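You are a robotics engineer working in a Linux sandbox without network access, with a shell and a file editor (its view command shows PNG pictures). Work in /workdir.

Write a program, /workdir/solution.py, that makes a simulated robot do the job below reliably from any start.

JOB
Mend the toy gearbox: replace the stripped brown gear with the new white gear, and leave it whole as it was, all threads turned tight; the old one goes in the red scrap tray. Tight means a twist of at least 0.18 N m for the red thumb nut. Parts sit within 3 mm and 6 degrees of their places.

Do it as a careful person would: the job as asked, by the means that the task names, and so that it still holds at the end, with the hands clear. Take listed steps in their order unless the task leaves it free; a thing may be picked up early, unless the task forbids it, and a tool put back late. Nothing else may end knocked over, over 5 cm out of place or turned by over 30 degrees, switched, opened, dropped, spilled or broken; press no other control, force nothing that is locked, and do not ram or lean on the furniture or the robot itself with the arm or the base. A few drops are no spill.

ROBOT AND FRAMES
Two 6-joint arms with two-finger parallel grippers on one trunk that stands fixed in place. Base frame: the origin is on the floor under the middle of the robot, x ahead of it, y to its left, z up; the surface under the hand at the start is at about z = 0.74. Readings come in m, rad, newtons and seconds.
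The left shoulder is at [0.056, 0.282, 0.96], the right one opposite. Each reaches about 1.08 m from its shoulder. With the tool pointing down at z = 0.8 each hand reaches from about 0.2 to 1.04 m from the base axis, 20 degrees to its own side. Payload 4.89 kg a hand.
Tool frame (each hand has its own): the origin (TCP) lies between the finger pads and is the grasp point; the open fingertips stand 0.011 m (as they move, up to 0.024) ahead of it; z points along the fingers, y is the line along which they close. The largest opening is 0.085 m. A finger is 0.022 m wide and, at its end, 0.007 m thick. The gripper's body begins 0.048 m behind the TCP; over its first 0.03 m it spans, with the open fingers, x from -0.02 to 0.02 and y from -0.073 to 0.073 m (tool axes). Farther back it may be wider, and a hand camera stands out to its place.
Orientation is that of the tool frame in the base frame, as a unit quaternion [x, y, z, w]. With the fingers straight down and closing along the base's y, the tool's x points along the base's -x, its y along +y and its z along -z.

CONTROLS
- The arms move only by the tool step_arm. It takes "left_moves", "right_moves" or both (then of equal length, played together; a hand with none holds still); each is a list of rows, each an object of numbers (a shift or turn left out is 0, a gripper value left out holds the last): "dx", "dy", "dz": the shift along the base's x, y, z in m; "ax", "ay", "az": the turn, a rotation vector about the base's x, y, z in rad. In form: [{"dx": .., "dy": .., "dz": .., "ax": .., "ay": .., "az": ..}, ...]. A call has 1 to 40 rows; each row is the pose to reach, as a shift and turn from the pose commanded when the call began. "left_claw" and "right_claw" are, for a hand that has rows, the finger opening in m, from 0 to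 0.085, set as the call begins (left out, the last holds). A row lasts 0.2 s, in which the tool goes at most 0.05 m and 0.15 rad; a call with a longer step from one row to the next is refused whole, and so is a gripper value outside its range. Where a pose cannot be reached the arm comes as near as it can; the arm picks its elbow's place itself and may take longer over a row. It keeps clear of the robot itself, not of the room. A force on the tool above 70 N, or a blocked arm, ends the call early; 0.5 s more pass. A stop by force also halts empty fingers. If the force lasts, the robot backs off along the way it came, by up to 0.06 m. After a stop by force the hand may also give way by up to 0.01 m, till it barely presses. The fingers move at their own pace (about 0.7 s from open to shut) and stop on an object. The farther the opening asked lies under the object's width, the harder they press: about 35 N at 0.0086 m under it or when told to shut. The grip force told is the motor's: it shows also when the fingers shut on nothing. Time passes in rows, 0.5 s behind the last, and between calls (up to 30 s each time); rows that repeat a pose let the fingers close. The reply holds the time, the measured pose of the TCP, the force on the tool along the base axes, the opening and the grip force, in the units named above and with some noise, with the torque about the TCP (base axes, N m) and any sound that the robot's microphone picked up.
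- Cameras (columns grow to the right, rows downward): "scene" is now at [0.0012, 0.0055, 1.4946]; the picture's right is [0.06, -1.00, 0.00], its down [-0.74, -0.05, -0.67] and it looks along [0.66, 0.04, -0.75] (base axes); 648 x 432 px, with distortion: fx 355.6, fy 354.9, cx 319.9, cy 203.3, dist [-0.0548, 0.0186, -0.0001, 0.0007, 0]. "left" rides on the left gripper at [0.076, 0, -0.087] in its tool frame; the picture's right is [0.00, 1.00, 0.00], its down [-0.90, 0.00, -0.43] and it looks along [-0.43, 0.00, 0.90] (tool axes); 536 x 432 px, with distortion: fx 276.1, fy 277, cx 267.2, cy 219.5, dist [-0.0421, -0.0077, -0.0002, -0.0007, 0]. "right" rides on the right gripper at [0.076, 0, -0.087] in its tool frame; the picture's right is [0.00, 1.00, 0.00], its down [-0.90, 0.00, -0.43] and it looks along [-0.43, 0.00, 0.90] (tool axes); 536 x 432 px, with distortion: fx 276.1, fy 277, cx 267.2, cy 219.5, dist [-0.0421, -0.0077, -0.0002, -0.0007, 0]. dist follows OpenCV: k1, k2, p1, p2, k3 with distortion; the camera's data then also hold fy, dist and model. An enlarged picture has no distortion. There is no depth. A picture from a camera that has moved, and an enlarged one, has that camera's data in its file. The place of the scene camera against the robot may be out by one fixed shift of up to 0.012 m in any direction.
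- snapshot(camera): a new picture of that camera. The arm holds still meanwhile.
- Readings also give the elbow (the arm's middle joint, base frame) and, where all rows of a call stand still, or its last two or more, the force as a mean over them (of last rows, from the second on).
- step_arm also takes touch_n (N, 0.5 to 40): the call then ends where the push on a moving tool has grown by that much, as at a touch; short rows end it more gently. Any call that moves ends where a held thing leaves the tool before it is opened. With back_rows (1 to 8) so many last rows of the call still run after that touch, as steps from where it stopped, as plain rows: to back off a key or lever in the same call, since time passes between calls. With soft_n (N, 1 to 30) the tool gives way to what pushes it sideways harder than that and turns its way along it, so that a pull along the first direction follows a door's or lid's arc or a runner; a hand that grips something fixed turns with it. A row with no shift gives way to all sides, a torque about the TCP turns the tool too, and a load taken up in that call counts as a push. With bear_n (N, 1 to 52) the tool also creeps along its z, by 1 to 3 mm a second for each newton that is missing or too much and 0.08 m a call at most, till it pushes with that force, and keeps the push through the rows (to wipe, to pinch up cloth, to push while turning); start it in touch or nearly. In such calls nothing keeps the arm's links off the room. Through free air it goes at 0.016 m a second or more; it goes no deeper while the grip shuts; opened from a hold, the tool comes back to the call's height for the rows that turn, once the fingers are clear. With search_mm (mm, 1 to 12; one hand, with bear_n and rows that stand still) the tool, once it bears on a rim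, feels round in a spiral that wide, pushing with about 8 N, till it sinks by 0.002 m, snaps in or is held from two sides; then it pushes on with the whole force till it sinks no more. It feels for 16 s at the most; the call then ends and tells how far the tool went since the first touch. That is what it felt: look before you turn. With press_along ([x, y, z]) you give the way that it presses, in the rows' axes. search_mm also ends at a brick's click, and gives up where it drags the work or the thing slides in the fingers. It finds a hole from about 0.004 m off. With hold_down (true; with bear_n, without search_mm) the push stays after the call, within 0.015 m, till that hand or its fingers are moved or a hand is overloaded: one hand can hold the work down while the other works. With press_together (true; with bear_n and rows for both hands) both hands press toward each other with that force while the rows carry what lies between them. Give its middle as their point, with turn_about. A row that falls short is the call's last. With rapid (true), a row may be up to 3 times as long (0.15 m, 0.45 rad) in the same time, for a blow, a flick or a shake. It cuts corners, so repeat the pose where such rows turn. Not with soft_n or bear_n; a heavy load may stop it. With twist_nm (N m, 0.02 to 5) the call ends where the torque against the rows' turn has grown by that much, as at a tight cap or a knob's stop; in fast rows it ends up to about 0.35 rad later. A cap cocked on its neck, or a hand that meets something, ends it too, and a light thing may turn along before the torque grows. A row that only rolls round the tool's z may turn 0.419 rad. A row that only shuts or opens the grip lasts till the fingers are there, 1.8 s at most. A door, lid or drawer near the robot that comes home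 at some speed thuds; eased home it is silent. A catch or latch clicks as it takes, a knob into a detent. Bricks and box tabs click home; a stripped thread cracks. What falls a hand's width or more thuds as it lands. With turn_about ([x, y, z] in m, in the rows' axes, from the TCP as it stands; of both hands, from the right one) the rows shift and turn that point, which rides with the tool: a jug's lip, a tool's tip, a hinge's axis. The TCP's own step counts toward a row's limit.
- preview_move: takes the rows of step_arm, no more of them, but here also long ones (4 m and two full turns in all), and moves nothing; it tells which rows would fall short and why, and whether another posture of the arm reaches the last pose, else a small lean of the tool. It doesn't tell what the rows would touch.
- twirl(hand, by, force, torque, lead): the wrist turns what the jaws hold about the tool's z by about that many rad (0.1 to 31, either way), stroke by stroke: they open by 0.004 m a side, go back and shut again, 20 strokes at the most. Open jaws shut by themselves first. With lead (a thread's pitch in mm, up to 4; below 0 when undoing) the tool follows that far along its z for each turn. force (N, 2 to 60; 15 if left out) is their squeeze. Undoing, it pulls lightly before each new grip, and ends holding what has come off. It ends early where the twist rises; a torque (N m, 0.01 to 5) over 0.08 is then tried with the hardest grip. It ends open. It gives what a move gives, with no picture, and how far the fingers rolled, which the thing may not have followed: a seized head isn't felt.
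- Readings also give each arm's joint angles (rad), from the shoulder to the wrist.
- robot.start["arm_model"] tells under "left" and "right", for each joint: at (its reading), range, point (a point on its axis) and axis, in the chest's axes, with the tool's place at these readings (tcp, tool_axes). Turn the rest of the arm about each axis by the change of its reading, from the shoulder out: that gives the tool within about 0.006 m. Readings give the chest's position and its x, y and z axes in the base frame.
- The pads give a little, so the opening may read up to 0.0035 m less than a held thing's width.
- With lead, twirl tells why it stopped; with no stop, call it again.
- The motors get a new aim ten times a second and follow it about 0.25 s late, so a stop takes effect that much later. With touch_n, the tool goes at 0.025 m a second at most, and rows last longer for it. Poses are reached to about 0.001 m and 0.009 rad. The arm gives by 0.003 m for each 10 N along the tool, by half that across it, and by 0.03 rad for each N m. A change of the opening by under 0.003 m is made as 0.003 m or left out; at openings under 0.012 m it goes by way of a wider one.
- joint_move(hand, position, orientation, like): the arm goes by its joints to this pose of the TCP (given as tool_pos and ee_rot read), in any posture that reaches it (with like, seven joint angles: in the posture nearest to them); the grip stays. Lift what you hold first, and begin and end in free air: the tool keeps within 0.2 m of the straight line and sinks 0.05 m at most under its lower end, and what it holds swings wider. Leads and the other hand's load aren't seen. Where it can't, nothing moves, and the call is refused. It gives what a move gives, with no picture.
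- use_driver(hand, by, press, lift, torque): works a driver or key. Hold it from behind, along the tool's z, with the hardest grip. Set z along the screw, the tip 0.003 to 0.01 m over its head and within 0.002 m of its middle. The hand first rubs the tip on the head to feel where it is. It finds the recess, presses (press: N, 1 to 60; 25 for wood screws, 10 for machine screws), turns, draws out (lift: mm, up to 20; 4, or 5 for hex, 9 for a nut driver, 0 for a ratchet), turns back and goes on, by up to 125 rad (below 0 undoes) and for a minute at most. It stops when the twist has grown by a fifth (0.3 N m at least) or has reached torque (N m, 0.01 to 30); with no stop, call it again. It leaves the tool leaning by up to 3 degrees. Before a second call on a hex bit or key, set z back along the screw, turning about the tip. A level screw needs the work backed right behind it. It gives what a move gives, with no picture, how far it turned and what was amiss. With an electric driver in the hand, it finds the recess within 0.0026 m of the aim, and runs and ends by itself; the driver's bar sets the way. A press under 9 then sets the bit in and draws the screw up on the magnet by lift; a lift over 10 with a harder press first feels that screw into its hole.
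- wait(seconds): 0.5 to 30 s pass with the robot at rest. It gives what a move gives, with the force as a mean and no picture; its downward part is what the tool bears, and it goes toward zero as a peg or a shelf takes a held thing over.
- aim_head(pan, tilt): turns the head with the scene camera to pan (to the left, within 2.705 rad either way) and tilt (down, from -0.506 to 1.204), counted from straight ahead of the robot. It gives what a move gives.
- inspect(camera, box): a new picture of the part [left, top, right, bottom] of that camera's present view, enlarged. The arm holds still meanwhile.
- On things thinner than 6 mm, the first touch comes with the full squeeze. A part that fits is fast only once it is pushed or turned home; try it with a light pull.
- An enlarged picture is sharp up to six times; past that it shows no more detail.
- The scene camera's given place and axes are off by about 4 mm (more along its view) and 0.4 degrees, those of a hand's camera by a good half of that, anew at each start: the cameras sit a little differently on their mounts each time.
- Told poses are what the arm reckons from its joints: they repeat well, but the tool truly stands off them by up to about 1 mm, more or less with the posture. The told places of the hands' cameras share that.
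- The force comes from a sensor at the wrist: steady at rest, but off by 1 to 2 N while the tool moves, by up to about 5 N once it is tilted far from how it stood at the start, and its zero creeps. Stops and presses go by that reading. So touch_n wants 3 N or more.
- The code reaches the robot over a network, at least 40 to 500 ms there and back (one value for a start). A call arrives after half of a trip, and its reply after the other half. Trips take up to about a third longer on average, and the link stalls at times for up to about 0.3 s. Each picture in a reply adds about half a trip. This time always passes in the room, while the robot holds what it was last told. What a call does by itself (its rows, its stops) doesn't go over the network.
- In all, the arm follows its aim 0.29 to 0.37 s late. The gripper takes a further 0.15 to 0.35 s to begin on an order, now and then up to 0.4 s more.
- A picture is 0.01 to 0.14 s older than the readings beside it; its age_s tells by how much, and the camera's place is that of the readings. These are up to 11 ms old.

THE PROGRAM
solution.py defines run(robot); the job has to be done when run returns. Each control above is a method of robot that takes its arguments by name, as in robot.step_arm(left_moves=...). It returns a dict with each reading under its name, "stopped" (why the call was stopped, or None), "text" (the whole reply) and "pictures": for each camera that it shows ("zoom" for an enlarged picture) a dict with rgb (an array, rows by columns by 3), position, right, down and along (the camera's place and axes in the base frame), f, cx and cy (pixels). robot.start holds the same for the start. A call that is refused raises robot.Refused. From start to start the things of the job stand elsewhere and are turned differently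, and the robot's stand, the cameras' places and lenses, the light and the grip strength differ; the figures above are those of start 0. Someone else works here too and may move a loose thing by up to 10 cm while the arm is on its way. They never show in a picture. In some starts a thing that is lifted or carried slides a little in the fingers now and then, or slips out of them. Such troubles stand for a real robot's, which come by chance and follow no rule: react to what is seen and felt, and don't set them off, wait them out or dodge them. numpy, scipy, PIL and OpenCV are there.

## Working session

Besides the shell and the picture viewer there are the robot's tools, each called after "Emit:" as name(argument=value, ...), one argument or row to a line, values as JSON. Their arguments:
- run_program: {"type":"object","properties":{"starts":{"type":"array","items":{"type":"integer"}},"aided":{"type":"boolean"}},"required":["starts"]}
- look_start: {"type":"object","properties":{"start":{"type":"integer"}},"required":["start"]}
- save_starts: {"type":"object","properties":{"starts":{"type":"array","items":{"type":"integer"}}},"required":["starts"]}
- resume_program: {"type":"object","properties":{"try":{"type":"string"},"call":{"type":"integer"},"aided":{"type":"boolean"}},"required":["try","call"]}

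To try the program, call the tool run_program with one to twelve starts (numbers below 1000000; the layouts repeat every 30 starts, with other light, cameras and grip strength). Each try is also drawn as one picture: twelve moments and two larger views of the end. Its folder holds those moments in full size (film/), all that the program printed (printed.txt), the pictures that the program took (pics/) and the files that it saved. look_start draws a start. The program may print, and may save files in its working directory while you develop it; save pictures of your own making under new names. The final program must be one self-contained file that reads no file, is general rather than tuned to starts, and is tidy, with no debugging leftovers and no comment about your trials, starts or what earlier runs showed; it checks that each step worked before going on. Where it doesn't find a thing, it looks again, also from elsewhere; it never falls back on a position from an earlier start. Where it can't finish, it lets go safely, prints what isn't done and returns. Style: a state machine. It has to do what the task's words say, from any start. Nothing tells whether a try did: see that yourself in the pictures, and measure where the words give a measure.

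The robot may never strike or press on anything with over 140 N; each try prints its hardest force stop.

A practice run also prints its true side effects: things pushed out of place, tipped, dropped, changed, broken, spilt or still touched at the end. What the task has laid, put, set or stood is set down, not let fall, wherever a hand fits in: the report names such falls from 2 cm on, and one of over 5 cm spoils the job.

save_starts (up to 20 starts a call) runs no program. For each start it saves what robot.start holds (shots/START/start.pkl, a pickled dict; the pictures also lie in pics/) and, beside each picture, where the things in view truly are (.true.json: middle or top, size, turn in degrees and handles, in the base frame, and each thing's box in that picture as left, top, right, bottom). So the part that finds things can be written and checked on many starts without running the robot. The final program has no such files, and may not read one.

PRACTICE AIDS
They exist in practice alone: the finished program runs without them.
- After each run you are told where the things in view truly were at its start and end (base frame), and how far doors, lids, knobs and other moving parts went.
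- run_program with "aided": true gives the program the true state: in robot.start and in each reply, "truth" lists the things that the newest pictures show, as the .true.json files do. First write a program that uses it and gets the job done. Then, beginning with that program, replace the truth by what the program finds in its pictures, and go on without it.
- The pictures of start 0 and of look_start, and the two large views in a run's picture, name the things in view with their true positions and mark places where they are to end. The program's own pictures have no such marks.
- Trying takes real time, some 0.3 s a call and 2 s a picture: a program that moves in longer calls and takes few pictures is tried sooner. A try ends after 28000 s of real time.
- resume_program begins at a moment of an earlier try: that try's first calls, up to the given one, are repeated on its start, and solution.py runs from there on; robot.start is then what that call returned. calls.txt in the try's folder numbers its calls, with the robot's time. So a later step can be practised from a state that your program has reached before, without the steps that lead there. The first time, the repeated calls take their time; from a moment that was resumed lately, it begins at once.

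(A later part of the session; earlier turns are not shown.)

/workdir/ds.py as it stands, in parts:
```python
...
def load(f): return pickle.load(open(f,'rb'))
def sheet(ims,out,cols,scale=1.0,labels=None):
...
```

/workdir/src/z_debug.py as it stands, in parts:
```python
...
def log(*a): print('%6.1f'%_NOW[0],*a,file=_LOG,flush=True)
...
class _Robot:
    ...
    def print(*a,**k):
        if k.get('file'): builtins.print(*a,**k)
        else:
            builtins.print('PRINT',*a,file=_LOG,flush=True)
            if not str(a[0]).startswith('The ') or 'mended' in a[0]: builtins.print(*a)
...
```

Emit:
run_program(
  starts=[5,11,14,19,25,1,4,6,12,23,24,0],
  aided=true,
)

```text
start 5: the program ran to its end; ended at 619 s after 194 calls; force stops 0; side effects: gearbox worn is still touched; picture: runs/018_start5/film.png
truly, at the start (base frame, m): gearbox case middle [0.872, -0.03, 0.776], turned -90.0 degrees; new white gear middle [0.806, -0.238, 0.751], turned -180.0 degrees; orange gear middle [0.872, -0.058, 0.759], turned -90.0 degrees; green gear middle [0.872, -0.091, 0.762], turned -90.0 degrees; blue gear middle [0.872, -0.03, 0.768], turned -90.0 degrees; clear bridge middle [0.872, -0.03, 0.791], turned -90.0 degrees; red thumb nut middle [0.872, -0.03, 0.803], turned -90.0 degrees; stripped brown gear middle [0.872, 0.004, 0.763], turned -90.0 degrees; scrap tray top [0.971, 0.005, 0.744], turned -179.0 degrees; red lamp lens middle [0.737, -0.405, 0.747], turned -90.0 degrees; green power button middle [0.737, -0.46, 0.752], turned -90.0 degrees; circuit board middle [0.852, -0.395, 0.748], turned 0.0 degrees; handset case middle [0.747, -0.58, 0.748], turned -90.0 degrees
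truly, at the end (base frame, m): gearbox case middle [0.872, -0.029, 0.776], turned -90.0 degrees; new white gear middle [0.806, -0.238, 0.751], turned -180.0 degrees; orange gear middle [0.872, -0.058, 0.759], turned -90.0 degrees; green gear middle [0.872, -0.091, 0.762], turned -89.0 degrees; blue gear middle [0.75, -0.178, 0.756], turned -90.0 degrees; clear bridge middle [0.727, -0.029, 0.745], turned -90.0 degrees; red thumb nut middle [0.779, -0.038, 0.747], turned -90.0 degrees; stripped brown gear middle [0.885, -0.035, 0.839], turned 146.0 degrees; scrap tray top [0.971, 0.005, 0.744], turned -179.0 degrees; red scrap tray middle [0.971, 0.005, 0.752], turned -179.0 degrees; gearbox leaflet middle [1.191, 0.009, 0.873], turned -82.0 degrees; circuit board middle [0.852, -0.395, 0.748], turned 0.0 degrees
Trying again: the scrap tray is no longer where it was.
Trying again: the scrap tray is no longer where it was.
Trying again: the scrap tray is no longer where it was.
Trying again: the fingers missed the stripped brown gear.
Trying again: the scrap tray is no longer where it was.
Trying again: the scrap tray is no longer where it was.
Trying again: the scrap tray is no longer where it was.
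Stopping: the scrap tray is no longer where it was.
Not done: stripped brown gear put in the scrap tray; new white gear mounted; blue gear mounted; clear bridge mounted; red thumb nut mounted.

start 11: the program ran to its end; ended at 709 s after 181 calls; force stops 0; side effects: none; picture: runs/018_start11/film.png
truly, at the start (base frame, m): gearbox case middle [0.872, -0.13, 0.776], turned -90.0 degrees; new white gear middle [0.962, -0.179, 0.751], turned 9.0 degrees; orange gear middle [0.872, -0.159, 0.759], turned -90.0 degrees; green gear middle [0.872, -0.192, 0.762], turned -90.0 degrees; blue gear middle [0.872, -0.13, 0.768], turned -90.0 degrees; clear bridge middle [0.872, -0.13, 0.791], turned -90.0 degrees; red thumb nut middle [0.872, -0.13, 0.803], turned -90.0 degrees; stripped brown gear middle [0.872, -0.097, 0.763], turned -90.0 degrees; scrap tray top [0.77, 0.069, 0.744], turned -81.0 degrees; red lamp lens middle [0.737, -0.505, 0.747], turned -90.0 degrees; red scrap tray middle [0.77, 0.069, 0.752], turned -81.0 degrees; green power button middle [0.737, -0.56, 0.752], turned -90.0 degrees; circuit board middle [0.852, -0.495, 0.748], turned 0.0 degrees
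truly, at the end (base frame, m): gearbox case middle [0.872, -0.13, 0.776], turned -90.0 degrees; new white gear middle [0.871, -0.097, 0.763], turned -95.0 degrees; orange gear middle [0.872, -0.159, 0.759], turned -89.0 degrees; green gear middle [0.872, -0.192, 0.762], turned -89.0 degrees; blue gear middle [0.872, -0.13, 0.768], turned -90.0 degrees; clear bridge middle [0.872, -0.13, 0.791], turned -90.0 degrees; red thumb nut middle [0.872, -0.13, 0.803], turned 45.0 degrees; stripped brown gear middle [0.77, 0.069, 0.755], turned -91.0 degrees; scrap tray top [0.77, 0.069, 0.744], turned -81.0 degrees; red scrap tray middle [0.77, 0.069, 0.752], turned -81.0 degrees; gearbox leaflet middle [1.111, -0.225, 0.873], turned -88.0 degrees; circuit board middle [0.852, -0.495, 0.748], turned 0.0 degrees
The gearbox is mended.

start 14: the program ran to its end; ended at 703 s after 188 calls; force stops 0; side effects: none; picture: runs/018_start14/film.png
truly, at the start (base frame, m): gearbox case middle [0.722, -0.13, 0.776], turned -90.0 degrees; new white gear middle [0.829, 0.029, 0.751], turned -180.0 degrees; orange gear middle [0.722, -0.158, 0.759], turned -90.0 degrees; green gear middle [0.722, -0.191, 0.762], turned -90.0 degrees; blue gear middle [0.722, -0.13, 0.768], turned -90.0 degrees; clear bridge middle [0.722, -0.13, 0.791], turned -90.0 degrees; red thumb nut middle [0.722, -0.13, 0.803], turned -90.0 degrees; stripped brown gear middle [0.722, -0.096, 0.763], turned -90.0 degrees; scrap tray top [0.655, 0.043, 0.744], turned -66.0 degrees; red scrap tray middle [0.655, 0.043, 0.752], turned -66.0 degrees; red lamp lens middle [0.587, -0.505, 0.747], turned -90.0 degrees; green power button middle [0.587, -0.56, 0.752], turned -90.0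 degrees; circuit board middle [0.702, -0.495, 0.748], turned 0.0 degrees; handset case middle [0.597, -0.68, 0.748], turned -90.0 degrees
truly, at the end (base frame, m): gearbox case middle [0.722, -0.129, 0.776], turned -90.0 degrees; new white gear middle [0.722, -0.096, 0.763], turned 91.0 degrees; orange gear middle [0.722, -0.158, 0.759], turned -89.0 degrees; green gear middle [0.723, -0.191, 0.762], turned -89.0 degrees; blue gear middle [0.722, -0.129, 0.768], turned -84.0 degrees; clear bridge middle [0.722, -0.129, 0.791], turned -89.0 degrees; red thumb nut middle [0.722, -0.129, 0.803], turned -131.0 degrees; stripped brown gear middle [0.655, 0.043, 0.755], turned -90.0 degrees; scrap tray top [0.655, 0.043, 0.744], turned -66.0 degrees; red scrap tray middle [0.655, 0.043, 0.752], turned -66.0 degrees; gearbox leaflet middle [1.009, -0.198, 0.873], turned -99.0 degrees; circuit board middle [0.702, -0.495, 0.748], turned 0.0 degrees
The gearbox is mended.

start 19: the program ran to its end; ended at 739 s after 193 calls; force stops 0; side effects: none; picture: runs/018_start19/film.png
truly, at the start (base frame, m): gearbox case middle [0.872, -0.03, 0.776], turned -90.0 degrees; new white gear middle [0.713, -0.047, 0.751], turned -150.0 degrees; orange gear middle [0.872, -0.059, 0.759], turned -90.0 degrees; green gear middle [0.872, -0.092, 0.762], turned -90.0 degrees; blue gear middle [0.872, -0.03, 0.768], turned -90.0 degrees; clear bridge middle [0.872, -0.03, 0.791], turned -90.0 degrees; red thumb nut middle [0.872, -0.03, 0.803], turned -90.0 degrees; stripped brown gear middle [0.872, 0.003, 0.763], turned -90.0 degrees; scrap tray top [0.782, 0.174, 0.744], turned -78.0 degrees; red lamp lens middle [0.737, -0.405, 0.747], turned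 -90.0 degrees; red scrap tray middle [0.782, 0.174, 0.752], turned -78.0 degrees; green power button middle [0.737, -0.46, 0.752], turned -90.0 degrees; circuit board middle [0.852, -0.395, 0.748], turned 0.0 degrees; handset case middle [0.747, -0.58, 0.748], turned -90.0 degrees
truly, at the end (base frame, m): gearbox case middle [0.872, -0.03, 0.776], turned -90.0 degrees; new white gear middle [0.872, 0.004, 0.763], turned -150.0 degrees; orange gear middle [0.872, -0.059, 0.759], turned -89.0 degrees; green gear middle [0.873, -0.092, 0.762], turned -89.0 degrees; blue gear middle [0.872, -0.03, 0.768], turned -90.0 degrees; clear bridge middle [0.872, -0.03, 0.791], turned -90.0 degrees; red thumb nut middle [0.872, -0.03, 0.803], turned -134.0 degrees; stripped brown gear middle [0.781, 0.173, 0.755], turned 39.0 degrees; scrap tray top [0.782, 0.174, 0.744], turned -78.0 degrees; red scrap tray middle [0.782, 0.174, 0.752], turned -78.0 degrees; gearbox leaflet middle [1.195, -0.004, 0.873], turned -84.0 degrees; circuit board middle [0.852, -0.395, 0.748], turned 0.0 degrees
The gearbox is mended.

start 25: the program ran to its end; ended at 698 s after 187 calls; force stops 0; side effects: none; picture: runs/018_start25/film.png
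truly, at the start (base frame, m): gearbox case middle [0.772, -0.13, 0.776], turned -90.0 degrees; new white gear middle [0.881, 0.007, 0.751], turned 46.0 degrees; orange gear middle [0.772, -0.159, 0.759], turned -90.0 degrees; green gear middle [0.772, -0.192, 0.762], turned -90.0 degrees; blue gear middle [0.772, -0.13, 0.768], turned -90.0 degrees; clear bridge middle [0.772, -0.13, 0.791], turned -90.0 degrees; red thumb nut middle [0.772, -0.13, 0.803], turned -90.0 degrees; stripped brown gear middle [0.772, -0.097, 0.763], turned -90.0 degrees; scrap tray top [0.641, -0.194, 0.744], turned -2.0 degrees; red lamp lens middle [0.637, -0.505, 0.747], turned -90.0 degrees; circuit board middle [0.752, -0.495, 0.748], turned 0.0 degrees; green power button middle [0.637, -0.56, 0.752], turned -90.0 degrees; red scrap tray middle [0.641, -0.194, 0.752], turned -2.0 degrees; handset case middle [0.647, -0.68, 0.748], turned -90.0 degrees; handset cover middle [0.877, -0.68, 0.76], turned -90.0 degrees
truly, at the end (base frame, m): gearbox case middle [0.772, -0.13, 0.776], turned -90.0 degrees; new white gear middle [0.773, -0.096, 0.763], turned -67.0 degrees; orange gear middle [0.772, -0.158, 0.759], turned -89.0 degrees; green gear middle [0.772, -0.191, 0.762], turned -89.0 degrees; blue gear middle [0.772, -0.13, 0.768], turned -90.0 degrees; clear bridge middle [0.772, -0.13, 0.791], turned -90.0 degrees; red thumb nut middle [0.772, -0.13, 0.803], turned -136.0 degrees; stripped brown gear middle [0.642, -0.192, 0.755], turned -90.0 degrees; scrap tray top [0.641, -0.194, 0.744], turned -2.0 degrees; red scrap tray middle [0.641, -0.194, 0.752], turned -2.0 degrees; gearbox leaflet middle [1.06, -0.112, 0.873], turned -100.0 degrees; circuit board middle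 [0.752, -0.495, 0.748], turned 0.0 degrees
Trying again: stopped in row 10 (right hand): the held thing left the tool; the commanded pose is now the measured one.
The gearbox is mended.

start 1: the program ran to its end; ended at 641 s after 185 calls; force stops 0; side effects: none; picture: runs/018_start1/film.png
truly, at the start (base frame, m): gearbox case middle [0.722, -0.13, 0.776], turned -90.0 degrees; new white gear middle [0.852, -0.161, 0.751], turned -9.0 degrees; orange gear middle [0.722, -0.159, 0.759], turned -90.0 degrees; green gear middle [0.722, -0.192, 0.762], turned -90.0 degrees; blue gear middle [0.722, -0.13, 0.768], turned -90.0 degrees; clear bridge middle [0.722, -0.13, 0.791], turned -90.0 degrees; red thumb nut middle [0.722, -0.13, 0.803], turned -90.0 degrees; stripped brown gear middle [0.722, -0.097, 0.763], turned -90.0 degrees; scrap tray top [0.708, 0.065, 0.744], turned -80.0 degrees; circuit board middle [0.702, -0.495, 0.748], turned 0.0 degrees; red lamp lens middle [0.587, -0.505, 0.747], turned -90.0 degrees; red scrap tray middle [0.708, 0.065, 0.752], turned -80.0 degrees; green power button middle [0.587, -0.56, 0.752], turned -90.0 degrees; handset case middle [0.597, -0.68, 0.748], turned -90.0 degrees; handset cover middle [0.827, -0.68, 0.76], turned -90.0 degrees
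truly, at the end (base frame, m): gearbox case middle [0.722, -0.13, 0.776], turned -90.0 degrees; new white gear middle [0.722, -0.096, 0.763], turned -100.0 degrees; orange gear middle [0.722, -0.158, 0.759], turned -89.0 degrees; green gear middle [0.723, -0.191, 0.762], turned -90.0 degrees; blue gear middle [0.722, -0.13, 0.768], turned -90.0 degrees; clear bridge middle [0.722, -0.129, 0.791], turned -90.0 degrees; red thumb nut middle [0.722, -0.13, 0.803], turned 47.0 degrees; stripped brown gear middle [0.708, 0.066, 0.755], turned -89.0 degrees; scrap tray top [0.708, 0.065, 0.744], turned -80.0 degrees; red scrap tray middle [0.708, 0.065, 0.752], turned -80.0 degrees; gearbox leaflet middle [1.049, -0.098, 0.873], turned -82.0 degrees; circuit board middle [0.702, -0.495, 0.748], turned 0.0 degrees
The gearbox is mended.

start 4: the program ran to its end; ended at 128 s after 43 calls; force stops 4, the hardest at 74 N; side effects: gearbox bridge is still touched; gearbox nut is still touched; picture: runs/018_start4/film.png
truly, at the start (base frame, m): gearbox case middle [0.672, -0.13, 0.776], turned -90.0 degrees; new white gear middle [0.762, -0.187, 0.751], turned -118.0 degrees; orange gear middle [0.672, -0.158, 0.759], turned -90.0 degrees; green gear middle [0.672, -0.191, 0.762], turned -90.0 degrees; blue gear middle [0.672, -0.13, 0.768], turned -90.0 degrees; clear bridge middle [0.672, -0.13, 0.791], turned -90.0 degrees; red thumb nut middle [0.672, -0.13, 0.803], turned -90.0 degrees; stripped brown gear middle [0.672, -0.096, 0.763], turned -90.0 degrees; scrap tray top [0.537, -0.009, 0.744], turned -62.0 degrees; red lamp lens middle [0.537, -0.505, 0.747], turned -90.0 degrees; circuit board middle [0.652, -0.495, 0.748],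 turned 0.0 degrees; green power button middle [0.537, -0.56, 0.752], turned -90.0 degrees; red scrap tray middle [0.537, -0.009, 0.752], turned -62.0 degrees; handset case middle [0.547, -0.68, 0.748], turned -90.0 degrees
truly, at the end (base frame, m): gearbox case middle [0.586, -0.135, 0.775], turned 21.0 degrees; new white gear middle [0.762, -0.187, 0.751], turned -118.0 degrees; orange gear middle [0.613, -0.125, 0.758], turned 21.0 degrees; green gear middle [0.644, -0.113, 0.763], turned 21.0 degrees; blue gear middle [0.586, -0.136, 0.767], turned 21.0 degrees; clear bridge middle [0.585, -0.135, 0.789], turned 21.0 degrees; red thumb nut middle [0.585, -0.136, 0.803], turned -90.0 degrees; stripped brown gear middle [0.555, -0.147, 0.76], turned 21.0 degrees; scrap tray top [0.537, -0.009, 0.744], turned -62.0 degrees; red scrap tray middle [0.537, -0.009, 0.752], turned -62.0 degrees; gearbox leaflet middle [0.958, -0.201, 0.873], turned -101.0 degrees; circuit board middle [0.652, -0.495, 0.748], turned 0.0 degrees; red lamp lens middle [0.537, -0.505, 0.747], turned -90.0 degrees; green power button middle [0.537, -0.56, 0.752], turned -90.0 degrees
Trying again: the hand did not get there.
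Trying again: stopped in row 1 (right hand): the force on the tool passed its limit at 73 N (the readings are from after the stop); the commanded pose is now the measured one.
Trying again: the hand did not get there.
Trying again: stopped in row 1 (right hand): the force on the tool passed its limit at 74 N (the readings are from after the stop); the commanded pose is now the measured one.
Trying again: the hand did not get there.
Trying again: stopped in row 1 (right hand): the force on the tool passed its limit at 73 N (the readings are from after the stop); the commanded pose is now the measured one.
Trying again: the hand did not get there.
Stopping: stopped in row 1 (right hand): the force on the tool passed its limit at 74 N (the readings are from after the stop); the commanded pose is now the measured one.
Not done: red thumb nut laid aside; clear bridge laid aside; blue gear laid aside; stripped brown gear put in the scrap tray; new white gear mounted; blue gear mounted; clear bridge mounted; red thumb nut mounted.

start 6: the program ran to its end; ended at 718 s after 184 calls; force stops 0; side effects: none; picture: runs/018_start6/film.png
truly, at the start (base frame, m): gearbox case middle [0.722, -0.13, 0.776], turned -90.0 degrees; new white gear middle [0.813, -0.142, 0.751], turned 97.0 degrees; orange gear middle [0.722, -0.158, 0.759], turned -90.0 degrees; green gear middle [0.722, -0.191, 0.762], turned -90.0 degrees; blue gear middle [0.722, -0.13, 0.768], turned -90.0 degrees; clear bridge middle [0.722, -0.13, 0.791], turned -90.0 degrees; red thumb nut middle [0.722, -0.13, 0.803], turned -90.0 degrees; stripped brown gear middle [0.722, -0.096, 0.763], turned -90.0 degrees; scrap tray top [0.603, -0.013, 0.744], turned -119.0 degrees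; red lamp lens middle [0.587, -0.505, 0.747], turned -90.0 degrees; green power button middle [0.587, -0.56, 0.752], turned -90.0 degrees; circuit board middle [0.702, -0.495, 0.748], turned 0.0 degrees; red scrap tray middle [0.603, -0.013, 0.752], turned -119.0 degrees; handset case middle [0.597, -0.68, 0.748], turned -90.0 degrees
truly, at the end (base frame, m): gearbox case middle [0.722, -0.129, 0.776], turned -90.0 degrees; new white gear middle [0.723, -0.096, 0.763], turned 8.0 degrees; orange gear middle [0.723, -0.158, 0.759], turned -90.0 degrees; green gear middle [0.723, -0.191, 0.762], turned -90.0 degrees; blue gear middle [0.723, -0.13, 0.768], turned -89.0 degrees; clear bridge middle [0.723, -0.129, 0.791], turned -90.0 degrees; red thumb nut middle [0.722, -0.129, 0.803], turned -136.0 degrees; stripped brown gear middle [0.604, -0.012, 0.755], turned -90.0 degrees; scrap tray top [0.603, -0.013, 0.744], turned -119.0 degrees; red scrap tray middle [0.603, -0.013, 0.752], turned -119.0 degrees; gearbox leaflet middle [0.985, -0.218, 0.873], turned -100.0 degrees; circuit board middle [0.702, -0.495, 0.748], turned 0.0 degrees
The gearbox is mended.

start 12: the program ran to its end; ended at 541 s after 214 calls; force stops 0; side effects: none; picture: runs/018_start12/film.png
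truly, at the start (base frame, m): gearbox case middle [0.672, -0.13, 0.776], turned -90.0 degrees; new white gear middle [0.775, -0.194, 0.751], turned -62.0 degrees; orange gear middle [0.672, -0.158, 0.759], turned -90.0 degrees; green gear middle [0.672, -0.191, 0.762], turned -90.0 degrees; blue gear middle [0.672, -0.13, 0.768], turned -90.0 degrees; clear bridge middle [0.672, -0.13, 0.791], turned -90.0 degrees; red thumb nut middle [0.672, -0.13, 0.803], turned -90.0 degrees; stripped brown gear middle [0.672, -0.096, 0.763], turned -90.0 degrees; scrap tray top [0.643, 0.055, 0.744], turned -94.0 degrees; red scrap tray middle [0.643, 0.055, 0.752], turned -94.0 degrees; circuit board middle [0.652, -0.495, 0.748], turned 0.0 degrees; red lamp lens middle [0.537, -0.505, 0.747], turned -90.0 degrees; green power button middle [0.537, -0.56, 0.752], turned -90.0 degrees; gearbox leaflet middle [0.951, -0.135, 0.873], turned -97.0 degrees
truly, at the end (base frame, m): gearbox case middle [0.672, -0.13, 0.776], turned -90.0 degrees; new white gear middle [0.673, -0.097, 0.763], turned -150.0 degrees; orange gear middle [0.672, -0.159, 0.759], turned -90.0 degrees; green gear middle [0.672, -0.191, 0.762], turned -90.0 degrees; blue gear middle [0.672, -0.13, 0.768], turned -84.0 degrees; clear bridge middle [0.545, -0.13, 0.745], turned -99.0 degrees; red thumb nut middle [0.584, -0.128, 0.747], turned -59.0 degrees; stripped brown gear middle [0.643, 0.056, 0.755], turned -90.0 degrees; scrap tray top [0.643, 0.055, 0.744], turned -94.0 degrees; red scrap tray middle [0.643, 0.055, 0.752], turned -94.0 degrees; red lamp lens middle [0.537, -0.505, 0.747], turned -90.0 degrees; circuit board middle [0.652, -0.495, 0.748], turned 0.0 degrees; gearbox leaflet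 middle [0.951, -0.135, 0.873], turned -97.0 degrees
Trying again: stopped in row 9 (right hand): the held thing left the tool; the commanded pose is now the measured one.
Trying again: stopped in row 4 (right hand): the held thing left the tool; the commanded pose is now the measured one.
Trying again: the fingers missed the new white gear.
Trying again: the fingers met something at the clear bridge.
Trying again: the fingers met something at the clear bridge.
Trying again: the fingers met something at the clear bridge.
Trying again: the fingers met something at the clear bridge.
Trying again: the fingers met something at the clear bridge.
Trying again: the fingers met something at the clear bridge.
Trying again: the fingers met something at the clear bridge.
Stopping: the fingers met something at the clear bridge.
Not done: clear bridge mounted; red thumb nut mounted.

start 23: the program ran to its end; ended at 659 s after 186 calls; force stops 0; side effects: none; picture: runs/018_start23/film.png
truly, at the start (base frame, m): gearbox case middle [0.772, -0.08, 0.776], turned -90.0 degrees; new white gear middle [0.86, -0.134, 0.751], turned -173.0 degrees; orange gear middle [0.772, -0.109, 0.759], turned -90.0 degrees; green gear middle [0.772, -0.142, 0.762], turned -90.0 degrees; blue gear middle [0.772, -0.08, 0.768], turned -90.0 degrees; clear bridge middle [0.772, -0.08, 0.791], turned -90.0 degrees; red thumb nut middle [0.772, -0.08, 0.803], turned -90.0 degrees; stripped brown gear middle [0.772, -0.047, 0.763], turned -90.0 degrees; scrap tray top [0.641, 0.061, 0.744], turned -106.0 degrees; red scrap tray middle [0.641, 0.061, 0.752], turned -106.0 degrees; red lamp lens middle [0.637, -0.455, 0.747], turned -90.0 degrees; green power button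 middle [0.637, -0.51, 0.752], turned -90.0 degrees; circuit board middle [0.752, -0.445, 0.748], turned 0.0 degrees
truly, at the end (base frame, m): gearbox case middle [0.772, -0.08, 0.776], turned -90.0 degrees; new white gear middle [0.772, -0.046, 0.763], turned 98.0 degrees; orange gear middle [0.772, -0.108, 0.759], turned -90.0 degrees; green gear middle [0.772, -0.141, 0.762], turned -90.0 degrees; blue gear middle [0.772, -0.08, 0.768], turned -90.0 degrees; clear bridge middle [0.772, -0.08, 0.791], turned -90.0 degrees; red thumb nut middle [0.772, -0.08, 0.803], turned -133.0 degrees; stripped brown gear middle [0.641, 0.061, 0.755], turned -90.0 degrees; scrap tray top [0.641, 0.061, 0.744], turned -106.0 degrees; red scrap tray middle [0.641, 0.061, 0.752], turned -106.0 degrees; gearbox leaflet middle [1.016, -0.079, 0.873], turned -89.0 degrees; circuit board middle [0.752, -0.445, 0.748], turned 0.0 degrees
The gearbox is mended.

start 24: the program ran to its end; ended at 688 s after 183 calls; force stops 0; side effects: none; picture: runs/018_start24/film.png
truly, at the start (base frame, m): gearbox case middle [0.772, -0.03, 0.776], turned -90.0 degrees; new white gear middle [0.874, -0.133, 0.751], turned -53.0 degrees; orange gear middle [0.772, -0.059, 0.759], turned -90.0 degrees; green gear middle [0.772, -0.092, 0.762], turned -90.0 degrees; blue gear middle [0.772, -0.03, 0.768], turned -90.0 degrees; clear bridge middle [0.772, -0.03, 0.791], turned -90.0 degrees; red thumb nut middle [0.772, -0.03, 0.803], turned -90.0 degrees; stripped brown gear middle [0.772, 0.003, 0.763], turned -90.0 degrees; scrap tray top [0.623, 0.1, 0.744], turned -87.0 degrees; red scrap tray middle [0.623, 0.1, 0.752], turned -87.0 degrees; circuit board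 middle [0.752, -0.395, 0.748], turned 0.0 degrees; red lamp lens middle [0.637, -0.405, 0.747], turned -90.0 degrees; green power button middle [0.637, -0.46, 0.752], turned -90.0 degrees
truly, at the end (base frame, m): gearbox case middle [0.772, -0.03, 0.776], turned -90.0 degrees; new white gear middle [0.772, 0.003, 0.763], turned -143.0 degrees; orange gear middle [0.772, -0.059, 0.759], turned -89.0 degrees; green gear middle [0.773, -0.092, 0.762], turned -89.0 degrees; blue gear middle [0.772, -0.031, 0.768], turned -91.0 degrees; clear bridge middle [0.772, -0.031, 0.791], turned -89.0 degrees; red thumb nut middle [0.772, -0.03, 0.803], turned -152.0 degrees; stripped brown gear middle [0.623, 0.1, 0.755], turned -90.0 degrees; scrap tray top [0.623, 0.1, 0.744], turned -87.0 degrees; red scrap tray middle [0.623, 0.1, 0.752], turned -87.0 degrees; gearbox leaflet middle [1.078, -0.012, 0.873], turned -87.0 degrees; circuit board middle [0.752, -0.395, 0.748], turned 0.0 degrees
The gearbox is mended.

start 0: the program ran to its end; ended at 690 s after 195 calls; force stops 0; side effects: none; picture: runs/018_start0/film.png
truly, at the start (base frame, m): gearbox case middle [0.722, 0.02, 0.776], turned -90.0 degrees; new white gear middle [0.615, 0.086, 0.751], turned 137.0 degrees; orange gear middle [0.722, -0.009, 0.759], turned -90.0 degrees; green gear middle [0.722, -0.042, 0.762], turned -90.0 degrees; blue gear middle [0.722, 0.02, 0.768], turned -90.0 degrees; clear bridge middle [0.722, 0.02, 0.791], turned -90.0 degrees; red thumb nut middle [0.722, 0.02, 0.803], turned -90.0 degrees; stripped brown gear middle [0.722, 0.053, 0.763], turned -90.0 degrees; scrap tray top [0.59, 0.222, 0.744], turned -88.0 degrees; red lamp lens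 middle [0.587, -0.355, 0.747], turned -90.0 degrees; red scrap tray middle [0.59, 0.222, 0.752], turned -88.0 degrees; green power button middle [0.587, -0.41, 0.752], turned -90.0 degrees; circuit board middle [0.702, -0.345, 0.748], turned 0.0 degrees
truly, at the end (base frame, m): gearbox case middle [0.722, 0.02, 0.776], turned -90.0 degrees; new white gear middle [0.722, 0.054, 0.763], turned 137.0 degrees; orange gear middle [0.722, -0.008, 0.759], turned -90.0 degrees; green gear middle [0.723, -0.041, 0.762], turned -89.0 degrees; blue gear middle [0.722, 0.02, 0.768], turned -133.0 degrees; clear bridge middle [0.722, 0.02, 0.791], turned -90.0 degrees; red thumb nut middle [0.722, 0.02, 0.803], turned -150.0 degrees; stripped brown gear middle [0.59, 0.219, 0.755], turned -90.0 degrees; scrap tray top [0.59, 0.222, 0.744], turned -88.0 degrees; red scrap tray middle [0.59, 0.222, 0.752], turned -88.0 degrees; gearbox leaflet middle [0.996, -0.08, 0.873], turned -82.0 degrees; circuit board middle [0.702, -0.345, 0.748], turned 0.0 degrees
The gearbox is mended.
```

```bash
cd /workdir && cat > lv.sh <<'EOF'
#!/bin/bash
grep -v step_arm runs/$1/log.txt | grep -v ' tint' | cut -c1-${2:-170} | awk '/pin_down/{m=m" "$5; next} {print $0 (m?" m="m:""); m=""}'
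EOF
chmod +x lv.sh; cat runs/018_start4/log.txt | cut -c1-220 | tail -62 | head -45
```

```text
  34.0    pin_down v6 match 0.84 [ 671.27 -125.18  800.88] tilt 0.0
  36.5       step_arm 3 {} [ 638.1 -181.6  860.4] F [-0.6, 0.8, 0.6] w 85.1  
  36.5    pin_down v7 match 0.88 [ 671.58 -125.59  800.42] tilt 0.0
  38.9       step_arm 3 {} [ 667.8 -131.5  834.5] F [-0.2, 0.8, 0.7] w 85.1  
  38.9    pin_down v8 match 0.87 [ 671.44 -125.29  800.17] tilt 0.0
  41.5       step_arm 1 {'right_claw': 0.0} [ 672.  -129.7  848.2] F [-0.5, 0.2, 0.1] w 0.0  
  44.0       step_arm 10 {'touch_n': 4} [ 672.3 -129.8  833.6] F [-0.8, 0.8, 0.6] w 0.0 stopped in row 8 (right hand): the force on the tool changed 
  45.3       step_arm 1 {} [ 672.2 -129.9  838.1] F [-0.5, 0.9, 0.0] w 0.0  
  47.0       step_arm 3 {'touch_n': 3} [ 672.  -129.9  833.7] F [-0.3, 0.5, 0.9] w 0.0 stopped in row 3 (right hand): the force on the tool changed 
  48.2       step_arm 1 {} [ 672.2 -129.9  845.5] F [-0.1, 0.1, -0.3] w 0.0  
  48.2   CAL table 739.90 [ 71.04   0.87 -82.58] err [-0.11  0.35 -0.1 ] tilt 0.0/0 yaw -90.0/-90.0 at [0.672, -0.13, 0.776]
  48.2 STATE prepare red thumb nut 
  48.2 STATE seek red thumb nut 
  50.1       step_arm 1 {'right_claw': 0.041999999999999996} [ 672.2 -129.9  861.7] F [0.1, 1.1, 0.0] w 42.5  
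  50.1    pin_down v9 match 0.89 [ 671.66 -130.09  795.59] tilt 1.1
  50.1    tint 0.67
  50.1   RECOG red thumb nut err [-0.14  0.24 -0.1 ] tilt 0.0/0 yaw -90.0/-90.0 at [0.672, -0.13, 0.803]
  50.1 STATE unscrew red thumb nut 
  52.9       step_arm 2 {'right_claw': 0.039} [ 671.7 -129.9  825.3] F [0.1, 0.6, 0.5] w 39.2  
  80.6       twirl 0 {'hand': 'right', 'by': -6.283185307179586, 'force': 15, 'lead': -1.0} [ 671.7 -129.7  826.7] F [-0.4, 1.4, 0.0] w 38.9  -6.283
  81.9       step_arm 1 {'right_claw': 0.039} [ 671.8 -130.   825.6] F [-0.4, 0.7, 0.3] w 38.9  
 100.9       twirl 0 {'hand': 'right', 'by': -6.283185307179586, 'force': 15, 'lead': -1.0} [ 672.6 -129.4  829.1] F [0.0, 0.6, -1.9] w 25.9 it has come off its thread and is still held -4.538
 102.2       step_arm 1 {'right_claw': 0.0} [ 672.6 -129.4  829.1] F [0.0, 0.7, -1.8] w 25.9  
 104.0       step_arm 4 {} [ 672.7 -129.4  842.6] F [-0.3, 0.6, -2.7] w 25.9  
 104.0    pin_down v10 match 0.85 [ 671.53 -129.09  814.88] tilt 1.2
 104.0   HAND red thumb nut [-0.52  0.08 27.18] err [ 0.14 -0.3   0.42] tilt 0.3/0 yaw 169.4/169.0 at [0.672, -0.129, 0.822]
 104.0 STATE put_aside red thumb nut 
 104.0   SPOT red thumb nut [-93.69  -6.02   0.  ]
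 113.9       step_arm 40 {} [ 590.4 -134.3  861.3] F [0.5, 0.3, -2.3] w 25.9  
 117.8       step_arm 14 {} [ 579.5 -134.9  817.6] F [-7.8, -2.7, 36.1] w 25.9  
 117.8 STATE recover red thumb nut the hand did not get there
PRINT Trying again: the hand did not get there.
 117.8   SPOT red thumb nut [-93.69  -6.02   0.  ]
 119.2       step_arm 1 {} [ 581.2 -134.6  818. ] F [-2.1, -0.3, 4.8] w 25.9 stopped in row 1 (right hand): the force on the tool passed  
 119.2 STATE recover red thumb nut stopped in row 1 (right hand): the force on the tool passed its limit at 73 N (the readings are from after the stop); the commanded pose is now the measured one
PRINT Trying again: stopped in row 1 (right hand): the force on the tool passed its limit at 73 N (the readings are from after the stop); the commanded pose is now the measured one.
 119.2   SPOT red thumb nut [-93.69  -6.02   0.  ]
 120.5       step_arm 1 {} [ 581.3 -134.8  817.7] F [-3.1, -1.3, 39.9] w 25.9  
 120.5 STATE recover red thumb nut the hand did not get there
PRINT Trying again: the hand did not get there.
 120.5   SPOT red thumb nut [-93.69  -6.02   0.  ]
 122.0       step_arm 1 {} [ 582.5 -134.7  817.8] F [-2.5, 0.8, 6.4] w 25.9 stopped in row 1 (right hand): the force on the tool passed  
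 122.0 STATE recover red thumb nut stopped in row 1 (right hand): the force on the tool passed its limit at 74 N (the readings are from after the stop); the commanded pose is now the measured one
PRINT Trying again: stopped in row 1 (right hand): the force on the tool passed its limit at 74 N (the readings are from after the stop); the commanded pose is now the measured one.
 122.0   SPOT red thumb nut [-93.69  -6.02   0.  ]
```

```bash
cd /workdir && ./lv.sh 018_start5 | sed -n 40,100p
```

```text
 348.4 STATE check blue gear 
 349.6   RECOG blue gear err [1.67 0.76 1.6 ] tilt 0.0/0 yaw -89.9/-90.0 at [0.75, -0.178, 0.756] m= 0.53
PRINT The blue gear is laid aside.
 349.6 STATE prepare stripped brown gear 
 354.2   RECOG red scrap tray err [1.35 1.37 1.1 ] tilt 0.0/0 yaw 1.0/-179.0 at [0.971, 0.005, 0.752] m= 0.90
 357.6   RECOG red scrap tray err [0.42 0.67 1.1 ] tilt 0.0/0 yaw 1.0/-179.0 at [0.971, 0.005, 0.752] m= 0.82
 357.6 STATE seek stripped brown gear 
 363.5   RECOG stripped brown gear err [0.72 0.22 1.1 ] tilt 0.0/0 yaw -90.0/-90.0 at [0.872, 0.005, 0.763] m= 0.30
 363.5 STATE pick_up stripped brown gear 
 372.4   HAND stripped brown gear [-0.2  -0.12 34.05] err [0.98 0.6  0.95] tilt 0.0/0 yaw -90.0/-90.0 at [0.872, 0.005, 0.792] m= 0.27
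 372.4 STATE scrap stripped brown gear 
 378.6   NORECOG red scrap tray truth ([0.971, 0.005, 0.752], 0, -179.0) m= 0.21
 378.6 STATE recover stripped brown gear the scrap tray is no longer where it was
PRINT Trying again: the scrap tray is no longer where it was.
 378.6   SPOT stripped brown gear [-91.93  47.45   0.  ]
 392.2 STATE prepare stripped brown gear 
 398.0   RECOG red scrap tray err [0.42 0.64 1.1 ] tilt 0.0/0 yaw 1.0/-179.0 at [0.971, 0.005, 0.752] m= 0.79
 398.0 STATE seek stripped brown gear 
 402.4   RECOG stripped brown gear err [1.41 1.16 1.1 ] tilt 0.0/0 yaw -90.4/-90.0 at [0.78, 0.018, 0.751] m= 0.38
 402.4 STATE pick_up stripped brown gear 
 410.0   HAND stripped brown gear [ 0.55 -0.01 33.79] err [0.95 0.21 0.41] tilt 0.2/0 yaw -45.0/-90.0 at [0.78, 0.019, 0.764] m= 0.24
 410.0 STATE scrap stripped brown gear 
 414.8   NORECOG red scrap tray truth ([0.971, 0.005, 0.752], 0, -179.0) m= 0.25
 414.8 STATE recover stripped brown gear the scrap tray is no longer where it was
PRINT Trying again: the scrap tray is no longer where it was.
 414.8   SPOT stripped brown gear [-91.93  47.45   0.  ]
 428.2 STATE prepare stripped brown gear 
 434.0   RECOG red scrap tray err [0.57 0.71 1.1 ] tilt 0.0/0 yaw 0.9/-179.0 at [0.971, 0.005, 0.752] m= 0.82
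 434.0 STATE seek stripped brown gear 
 438.2   RECOG stripped brown gear err [1.14 0.97 1.1 ] tilt 0.0/0 yaw -90.1/-135.0 at [0.78, 0.018, 0.751] m= 0.37
 438.2 STATE pick_up stripped brown gear 
 445.5   HAND stripped brown gear [ 0.29 -0.06 33.26] err [1.11 0.94 0.94] tilt 0.0/0 yaw -45.0/-135.0 at [0.78, 0.018, 0.763] m= 0.25
 445.5 STATE scrap stripped brown gear 
 450.5   NORECOG red scrap tray truth ([0.971, 0.005, 0.752], 0, -179.0) m= 0.21
 450.5 STATE recover stripped brown gear the scrap tray is no longer where it was
PRINT Trying again: the scrap tray is no longer where it was.
 450.5   SPOT stripped brown gear [-91.93  47.45   0.  ]
 464.0 STATE prepare stripped brown gear 
 469.8   RECOG red scrap tray err [1.11 0.79 1.1 ] tilt 0.0/0 yaw 1.0/-179.0 at [0.971, 0.005, 0.752] m= 0.79
 469.8 STATE seek stripped brown gear 
 474.0   RECOG stripped brown gear err [0.67 0.3  1.1 ] tilt 0.0/0 yaw -90.1/180.0 at [0.78, 0.018, 0.751] m= 0.35
 474.0 STATE pick_up stripped brown gear 
 480.1 STATE recover stripped brown gear the fingers missed the stripped brown gear
PRINT Trying again: the fingers missed the stripped brown gear.
 481.7 STATE prepare stripped brown gear 
 485.9   RECOG red scrap tray err [0.36 0.62 1.1 ] tilt 0.0/0 yaw 1.0/-179.0 at [0.971, 0.005, 0.752] m= 0.82
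 485.9 STATE seek stripped brown gear 
 490.1   NORECOG stripped brown gear truth ([0.785, 0.073, 0.751], 0, -177.0) m= 0.03
 493.1   RECOG stripped brown gear err [1.37 0.47 1.1 ] tilt 0.0/0 yaw -0.0/-177.0 at [0.785, 0.073, 0.751] m= 0.43
 497.8   RECOG stripped brown gear err [0.2  0.97 1.1 ] tilt 0.0/0 yaw 0.0/-177.0 at [0.785, 0.073, 0.751] m= 0.41
 497.8 STATE pick_up stripped brown gear 
 505.0   HAND stripped brown gear [ 0.3  -0.11 34.21] err [0.14 1.18 0.99] tilt 0.0/0 yaw -75.0/-177.0 at [0.785, 0.073, 0.763] m= 0.27
 505.0 STATE scrap stripped brown gear 
 510.8   NORECOG red scrap tray truth ([0.971, 0.005, 0.752], 0, -179.0) m= 0.19
 510.8 STATE recover stripped brown gear the scrap tray is no longer where it was
PRINT Trying again: the scrap tray is no longer where it was.
 510.8   SPOT stripped brown gear [-91.93  47.45   0.  ]
 524.1 STATE prepare stripped brown gear 
 530.0   RECOG red scrap tray err [0.18 0.55 1.1 ] tilt 0.0/0 yaw 1.0/-179.0 at [0.971, 0.005, 0.752] m= 0.82
 530.0 STATE seek stripped brown gear 
 534.2   RECOG stripped brown gear err [1.26 0.99 1.1 ] tilt 0.0/0 yaw -89.9/168.0 at [0.78, 0.018, 0.751] m= 0.35
```

```bash
cd /workdir && ./lv.sh 018_start12 150 | sed -n 8,110p | grep -v PRINT; for d in runs/018_start*; do echo $d $(grep twirl $d/log.txt | grep "lead': -1" | awk '{s+=$NF} END {print NR, s}') $(grep twirl $d/log.txt | grep "lead': 1" | awk '{s+=$NF} END {print NR, s}'); done
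```

```text
  40.3   RECOG red thumb nut err [0.04 0.54 0.2 ] tilt 0.0/0 yaw -90.0/-90.0 at [0.672, -0.13, 0.803] m= 0.90
  40.3 STATE unscrew red thumb nut 
  69.6       twirl 0 {'hand': 'right', 'by': -6.283185307179586, 'force': 15, 'lead': -1.0} [ 672.4 -129.2  826.2] F [0.0, -0.3, -0.1] w 38.7  -6.283
 106.9       twirl 0 {'hand': 'right', 'by': -6.283185307179586, 'force': 15, 'lead': -1.0} [ 672.8 -130.   827.9] F [-0.5, 0.2, 0.4] w 38.7  -6.283
 144.4       twirl 0 {'hand': 'right', 'by': -6.283185307179586, 'force': 15, 'lead': -1.0} [ 671.3 -130.2  827.4] F [-0.7, 0.5, 0.1] w 38.7  -6.283
 181.7       twirl 0 {'hand': 'right', 'by': -6.283185307179586, 'force': 15, 'lead': -1.0} [ 672.9 -129.6  825.6] F [-0.3, 0.4, 0.3] w 38.7  -6.283
 219.0       twirl 0 {'hand': 'right', 'by': -6.283185307179586, 'force': 15, 'lead': -1.0} [ 672.5 -130.3  828.6] F [-0.6, 0.1, -0.3] w 38.7  -6.283
 256.6       twirl 0 {'hand': 'right', 'by': -6.283185307179586, 'force': 15, 'lead': -1.0} [ 671.6 -129.4  828. ] F [-0.3, -0.3, 0.4] w 38.7  -6.283
 276.9       twirl 0 {'hand': 'right', 'by': -6.283185307179586, 'force': 15, 'lead': -1.0} [ 671.9 -129.8  830.2] F [0.0, 0.3, 0.0] w 25.9 it has com
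 279.3   HAND red thumb nut [-0.48  0.06 23.21] err [-0.58  0.42  0.49] tilt 0.3/0 yaw 169.2/170.0 at [0.672, -0.13, 0.826] m= 0.90
 279.3 STATE put_aside red thumb nut 
 279.3   SPOT red thumb nut [-93.79  -0.42   0.  ]
 290.5 STATE recover red thumb nut stopped in row 9 (right hand): the held thing left the tool; the commanded pose is now the measured one
 292.0 STATE prepare red thumb nut 
 292.0 STATE seek red thumb nut 
 294.6   RECOG red thumb nut err [-0.65  0.1   0.2 ] tilt 0.0/0 yaw -86.5/-59.0 at [0.58, -0.128, 0.747] m= 0.95
 294.6 STATE prepare clear bridge 
 294.6 STATE seek clear bridge 
 297.2   RECOG clear bridge err [0.04 0.13 0.2 ] tilt 0.0/0 yaw -89.6/-90.0 at [0.672, -0.13, 0.791] m= 0.90
 297.2 STATE pick_up clear bridge 
 304.1   HAND clear bridge [ 0.38 -0.06 26.35] err [ 0.16 -0.29 -0.16] tilt 0.0/0 yaw -89.5/-90.0 at [0.672, -0.129, 0.816] m= 0.90
 304.1 STATE put_aside clear bridge 
 304.1   SPOT clear bridge [-145.79   -0.42    0.  ]
 305.8 STATE recover clear bridge stopped in row 4 (right hand): the held thing left the tool; the commanded pose is now the measured one
 307.3 STATE prepare clear bridge 
 307.3 STATE seek clear bridge 
 308.9   NORECOG clear bridge truth ([0.545, -0.13, 0.745], 180, -99.0) m= 0.26
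 313.2   RECOG clear bridge err [-0.09  0.05  0.2 ] tilt 0.0/180 yaw 81.6/-99.0 at [0.545, -0.13, 0.745] m= 0.91
 318.6   RECOG clear bridge err [-0.06  0.65  0.2 ] tilt 0.0/180 yaw 81.5/-99.0 at [0.545, -0.13, 0.745] m= 0.86
 318.6 STATE prepare blue gear 
 318.6 STATE seek blue gear 
 320.8   RECOG blue gear err [0.2  0.46 0.7 ] tilt 0.0/0 yaw -90.0/-90.0 at [0.672, -0.13, 0.768] m= 0.42
 320.8 STATE pick_up blue gear 
 330.0   HAND blue gear [-0.63  0.04 46.62] err [-0.1  -0.    0.47] tilt 0.0/0 yaw -90.0/-90.0 at [0.672, -0.13, 0.827] m= 0.41
 330.0 STATE put_aside blue gear 
 330.0   SPOT blue gear [-135.79  147.58    0.  ]
 340.0 STATE check blue gear 
 341.3   RECOG blue gear err [0.03 0.26 0.7 ] tilt 0.0/0 yaw -90.0/-84.0 at [0.536, 0.018, 0.756] m= 0.54
 341.3 STATE prepare stripped brown gear 
 345.6   RECOG red scrap tray err [-1.01 -1.52  0.2 ] tilt 0.0/0 yaw 86.1/-94.0 at [0.643, 0.055, 0.752] m= 0.88
 350.6   RECOG red scrap tray err [0.12 0.72 0.2 ] tilt 0.0/0 yaw 86.2/-94.0 at [0.643, 0.055, 0.752] m= 0.91
 350.6 STATE seek stripped brown gear 
 352.7   RECOG stripped brown gear err [-0.46  0.57  0.2 ] tilt 0.0/0 yaw -90.0/-90.0 at [0.672, -0.097, 0.763] m= 0.33
 352.7 STATE pick_up stripped brown gear 
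 360.8   HAND stripped brown gear [ 0.17  0.06 32.48] err [ 0.61 -0.07  0.92] tilt 0.0/0 yaw -90.0/-90.0 at [0.671, -0.096, 0.792] m= 0.25
 360.8 STATE scrap stripped brown gear 
 363.7   RECOG red scrap tray err [-0.    1.62  0.2 ] tilt 0.0/0 yaw 86.4/-94.0 at [0.643, 0.055, 0.752] m= 0.72
 371.6 STATE check stripped brown gear 
 372.9   RECOG stripped brown gear err [-0.43  0.83  0.2 ] tilt 0.0/0 yaw -90.0/-90.0 at [0.643, 0.056, 0.755] m= 0.40
 372.9 STATE prepare new white gear 
 375.4   POSTS err [-0.18  0.08  0.2 ] tilt 0.0/0 yaw -89.7/-90.0 at [0.672, -0.13, 0.776] m= 0.84
 375.4 STATE seek new white gear 
 379.9   RECOG new white gear err [-0.31 -0.15  0.2 ] tilt 0.0/0 yaw -0.0/-62.0 at [0.775, -0.194, 0.751] m= 0.42
 383.0   RECOG new white gear err [ 0.23 -0.09  0.2 ] tilt 0.0/0 yaw -0.0/-62.0 at [0.775, -0.194, 0.751] m= 0.41
 383.0 STATE pick_up new white gear 
 388.6 STATE recover new white gear the fingers missed the new white gear
 390.1 STATE prepare new white gear 
 395.0   POSTS err [-0.07  0.15  0.2 ] tilt 0.0/0 yaw -89.7/-90.0 at [0.672, -0.13, 0.776] m= 0.82
 395.0 STATE seek new white gear 
 399.5   NORECOG new white gear truth ([0.798, -0.105, 0.751], 0, -59.0) m= 0.02
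 402.4   RECOG new white gear err [-0.89 -0.66  0.2 ] tilt 0.0/0 yaw -0.0/-59.0 at [0.798, -0.105, 0.751] m= 0.41
 405.6   RECOG new white gear err [-0.35 -0.2   0.2 ] tilt 0.0/0 yaw -0.0/-59.0 at [0.798, -0.105, 0.751] m= 0.43
 405.6 STATE pick_up new white gear 
 412.3   HAND new white gear [ 0.17  0.2  33.46] err [-0.2   0.03 -0.06] tilt 0.0/0 yaw 0.0/-59.0 at [0.798, -0.105, 0.763] m= 0.27
 412.3 STATE mount new white gear 
 418.0   HAND new white gear [ 0.38  0.21 33.19] err [0.56 0.06 0.51] tilt 0.3/0 yaw -89.6/-149.0 at [0.671, -0.096, 0.799] m= 0.27
 425.5 STATE check new white gear 
 426.8   RECOG new white gear err [0.28 0.46 0.2 ] tilt 0.0/0 yaw -89.7/-150.0 at [0.672, -0.097, 0.763] m= 0.38
 426.8 STATE prepare blue gear 
 428.3   POSTS err [ 0.17 -0.34  0.2 ] tilt 0.0/0 yaw -89.8/-90.0 at [0.672, -0.13, 0.776] m= 0.70
 428.3 STATE seek blue gear 
 431.0   RECOG blue gear err [-0.06  0.33  0.7 ] tilt 0.0/0 yaw -90.0/-84.0 at [0.536, 0.018, 0.756] m= 0.54
 431.0 STATE pick_up blue gear 
 437.5   HAND blue gear [-1.29  0.11 46.34] err [ 0.26 -0.32  0.16] tilt 0.0/0 yaw -89.8/-84.0 at [0.536, 0.018, 0.768] m= 0.40
 437.5 STATE mount blue gear 
 440.8   HAND blue gear [-1.41  0.12 46.48] err [ 0.38 -0.06 -0.47] tilt 0.6/1 yaw -89.9/-84.0 at [0.672, -0.131, 0.835] m= 0.40
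 455.8 STATE check blue gear 
 456.9   RECOG blue gear err [0.23 0.86 0.7 ] tilt 0.0/0 yaw -89.8/-84.0 at [0.672, -0.13, 0.768] m= 0.42
 456.9 STATE prepare clear bridge 
 458.7   POSTS err [ 0.4  -0.03  0.2 ] tilt 0.0/0 yaw -89.9/-90.0 at [0.672, -0.13, 0.776] m= 0.65
 458.7 STATE seek clear bridge 
 461.0   RECOG clear bridge err [0.15 0.72 0.2 ] tilt 0.0/180 yaw 81.6/-99.0 at [0.545, -0.13, 0.745] m= 0.86
 461.0 STATE pick_up clear bridge 
 464.4 STATE recover clear bridge the fingers met something at the clear bridge
 467.1 STATE prepare clear bridge 
 469.6   POSTS err [ 0.32 -0.01  0.2 ] tilt 0.0/0 yaw -89.8/-90.0 at [0.672, -0.13, 0.776] m= 0.67
 469.6 STATE seek clear bridge 
 471.7   RECOG clear bridge err [0.01 0.87 0.2 ] tilt 0.0/180 yaw 81.6/-99.0 at [0.545, -0.13, 0.745] m= 0.86
 471.7 STATE pick_up clear bridge 
 475.1 STATE recover clear bridge the fingers met something at the clear bridge
 477.8 STATE prepare clear bridge 
 480.3   POSTS err [0.28 0.19 0.2 ] tilt 0.0/0 yaw -89.9/-90.0 at [0.672, -0.13, 0.776] m= 0.71
runs/018_start0 7 -42.41 7 37.715
runs/018_start1 6 -37.698 7 37.96
runs/018_start11 6 -37.698 7 37.715
runs/018_start12 7 -42.236 0
runs/018_start14 7 -42.061 7 37.855
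runs/018_start19 7 -42.236 7 37.838
runs/018_start23 7 -42.236 7 37.715
runs/018_start24 7 -42.236 7 37.838
runs/018_start25 7 -42.061 7 37.838
runs/018_start4 2 -10.821 0
runs/018_start5 7 -42.236 0
runs/018_start6 7 -42.236 7 37.698
```

```bash
cd /workdir && cat ds.py && cat > vs.py <<'EOF'
# vs.py run i j k ... -> sheet of views
import sys,pickle,ds
d=pickle.load(open(f'runs/{sys.argv[1]}/views.pkl','rb'))
if len(sys.argv)==2:
    for i,v in enumerate(d['views']): print(i,'%.0f'%v['t'],v['by'][-3:],v['part'])
else:
    idx=[int(a) for a in sys.argv[2:]]
    ds.sheet([d['views'][i]['pic']['rgb'] for i in idx],'sheet.png',min(len(idx),3),1.0 if len(idx)<=6 else .7,[str(i) for i in idx])
EOF
python3 vs.py 018_start12 | sed -n 10,42p
```

```text
import pickle,glob,numpy as np,cv2
from PIL import Image,ImageDraw
RUNS=sorted(glob.glob('runs/01[46]_start*/meta.pkl'),key=lambda f:int(f.split('start')[1].split('/')[0]))
def load(f): return pickle.load(open(f,'rb'))
def sheet(ims,out,cols,scale=1.0,labels=None):
    ims=[Image.fromarray(np.clip(i,0,255).astype(np.uint8)).convert('RGB') for i in ims]
    ims=[i.resize((int(i.width*scale),int(i.height*scale)),Image.LANCZOS) for i in ims]
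    w=max(i.width for i in ims);h=max(i.height for i in ims)
    M=Image.new('RGB',(w*cols,h*((len(ims)+cols-1)//cols)))
    for k,i in enumerate(ims):
        if labels: ImageDraw.Draw(i).text((3,3),str(labels[k]),fill=(255,255,0))
        M.paste(i,(w*(k%cols),h*(k//cols)))
    M.save(out)
9 40 ['find', 'examine', 'recognise'] red thumb nut
10 279 ['run', 'unscrew', 'look_in_hand'] red thumb nut
11 295 ['find', 'examine', 'recognise'] red thumb nut
12 297 ['find', 'examine', 'recognise'] clear bridge
13 304 ['run', 'pick_up', 'look_in_hand'] clear bridge
14 309 ['find', 'examine', 'recognise'] clear bridge
15 313 ['seek', 'find', 'overlook'] clear bridge
16 313 ['seek', 'find', 'recognise'] clear bridge
17 319 ['find', 'examine', 'recognise'] clear bridge
18 321 ['find', 'examine', 'recognise'] blue gear
19 330 ['run', 'pick_up', 'look_in_hand'] blue gear
20 341 ['check', 'examine', 'recognise'] blue gear
21 346 ['prepare', 'find', 'overlook'] stripped brown gear
22 346 ['prepare', 'find', 'recognise'] stripped brown gear
23 351 ['find', 'examine', 'recognise'] stripped brown gear
24 353 ['find', 'examine', 'recognise'] stripped brown gear
25 361 ['run', 'pick_up', 'look_in_hand'] stripped brown gear
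26 364 ['scrap', 'examine', 'recognise'] stripped brown gear
27 373 ['check', 'examine', 'recognise'] stripped brown gear
28 375 ['run', 'prepare', 'sight_posts'] new white gear
29 380 ['seek', 'find', 'overlook'] new white gear
30 380 ['seek', 'find', 'recognise'] new white gear
31 383 ['find', 'examine', 'recognise'] new white gear
32 395 ['run', 'prepare', 'sight_posts'] new white gear
33 400 ['find', 'examine', 'recognise'] new white gear
34 402 ['seek', 'find', 'overlook'] new white gear
35 402 ['seek', 'find', 'recognise'] new white gear
36 406 ['find', 'examine', 'recognise'] new white gear
37 412 ['run', 'pick_up', 'look_in_hand'] new white gear
38 418 ['run', 'mount', 'look_in_hand'] new white gear
39 427 ['check', 'examine', 'recognise'] new white gear
40 428 ['run', 'prepare', 'sight_posts'] blue gear
41 431 ['find', 'examine', 'recognise'] blue gear
```

```bash
cd /workdir && python3 vs.py 018_start12 13 17 15 18 28 40
```

```text
(no output)
```

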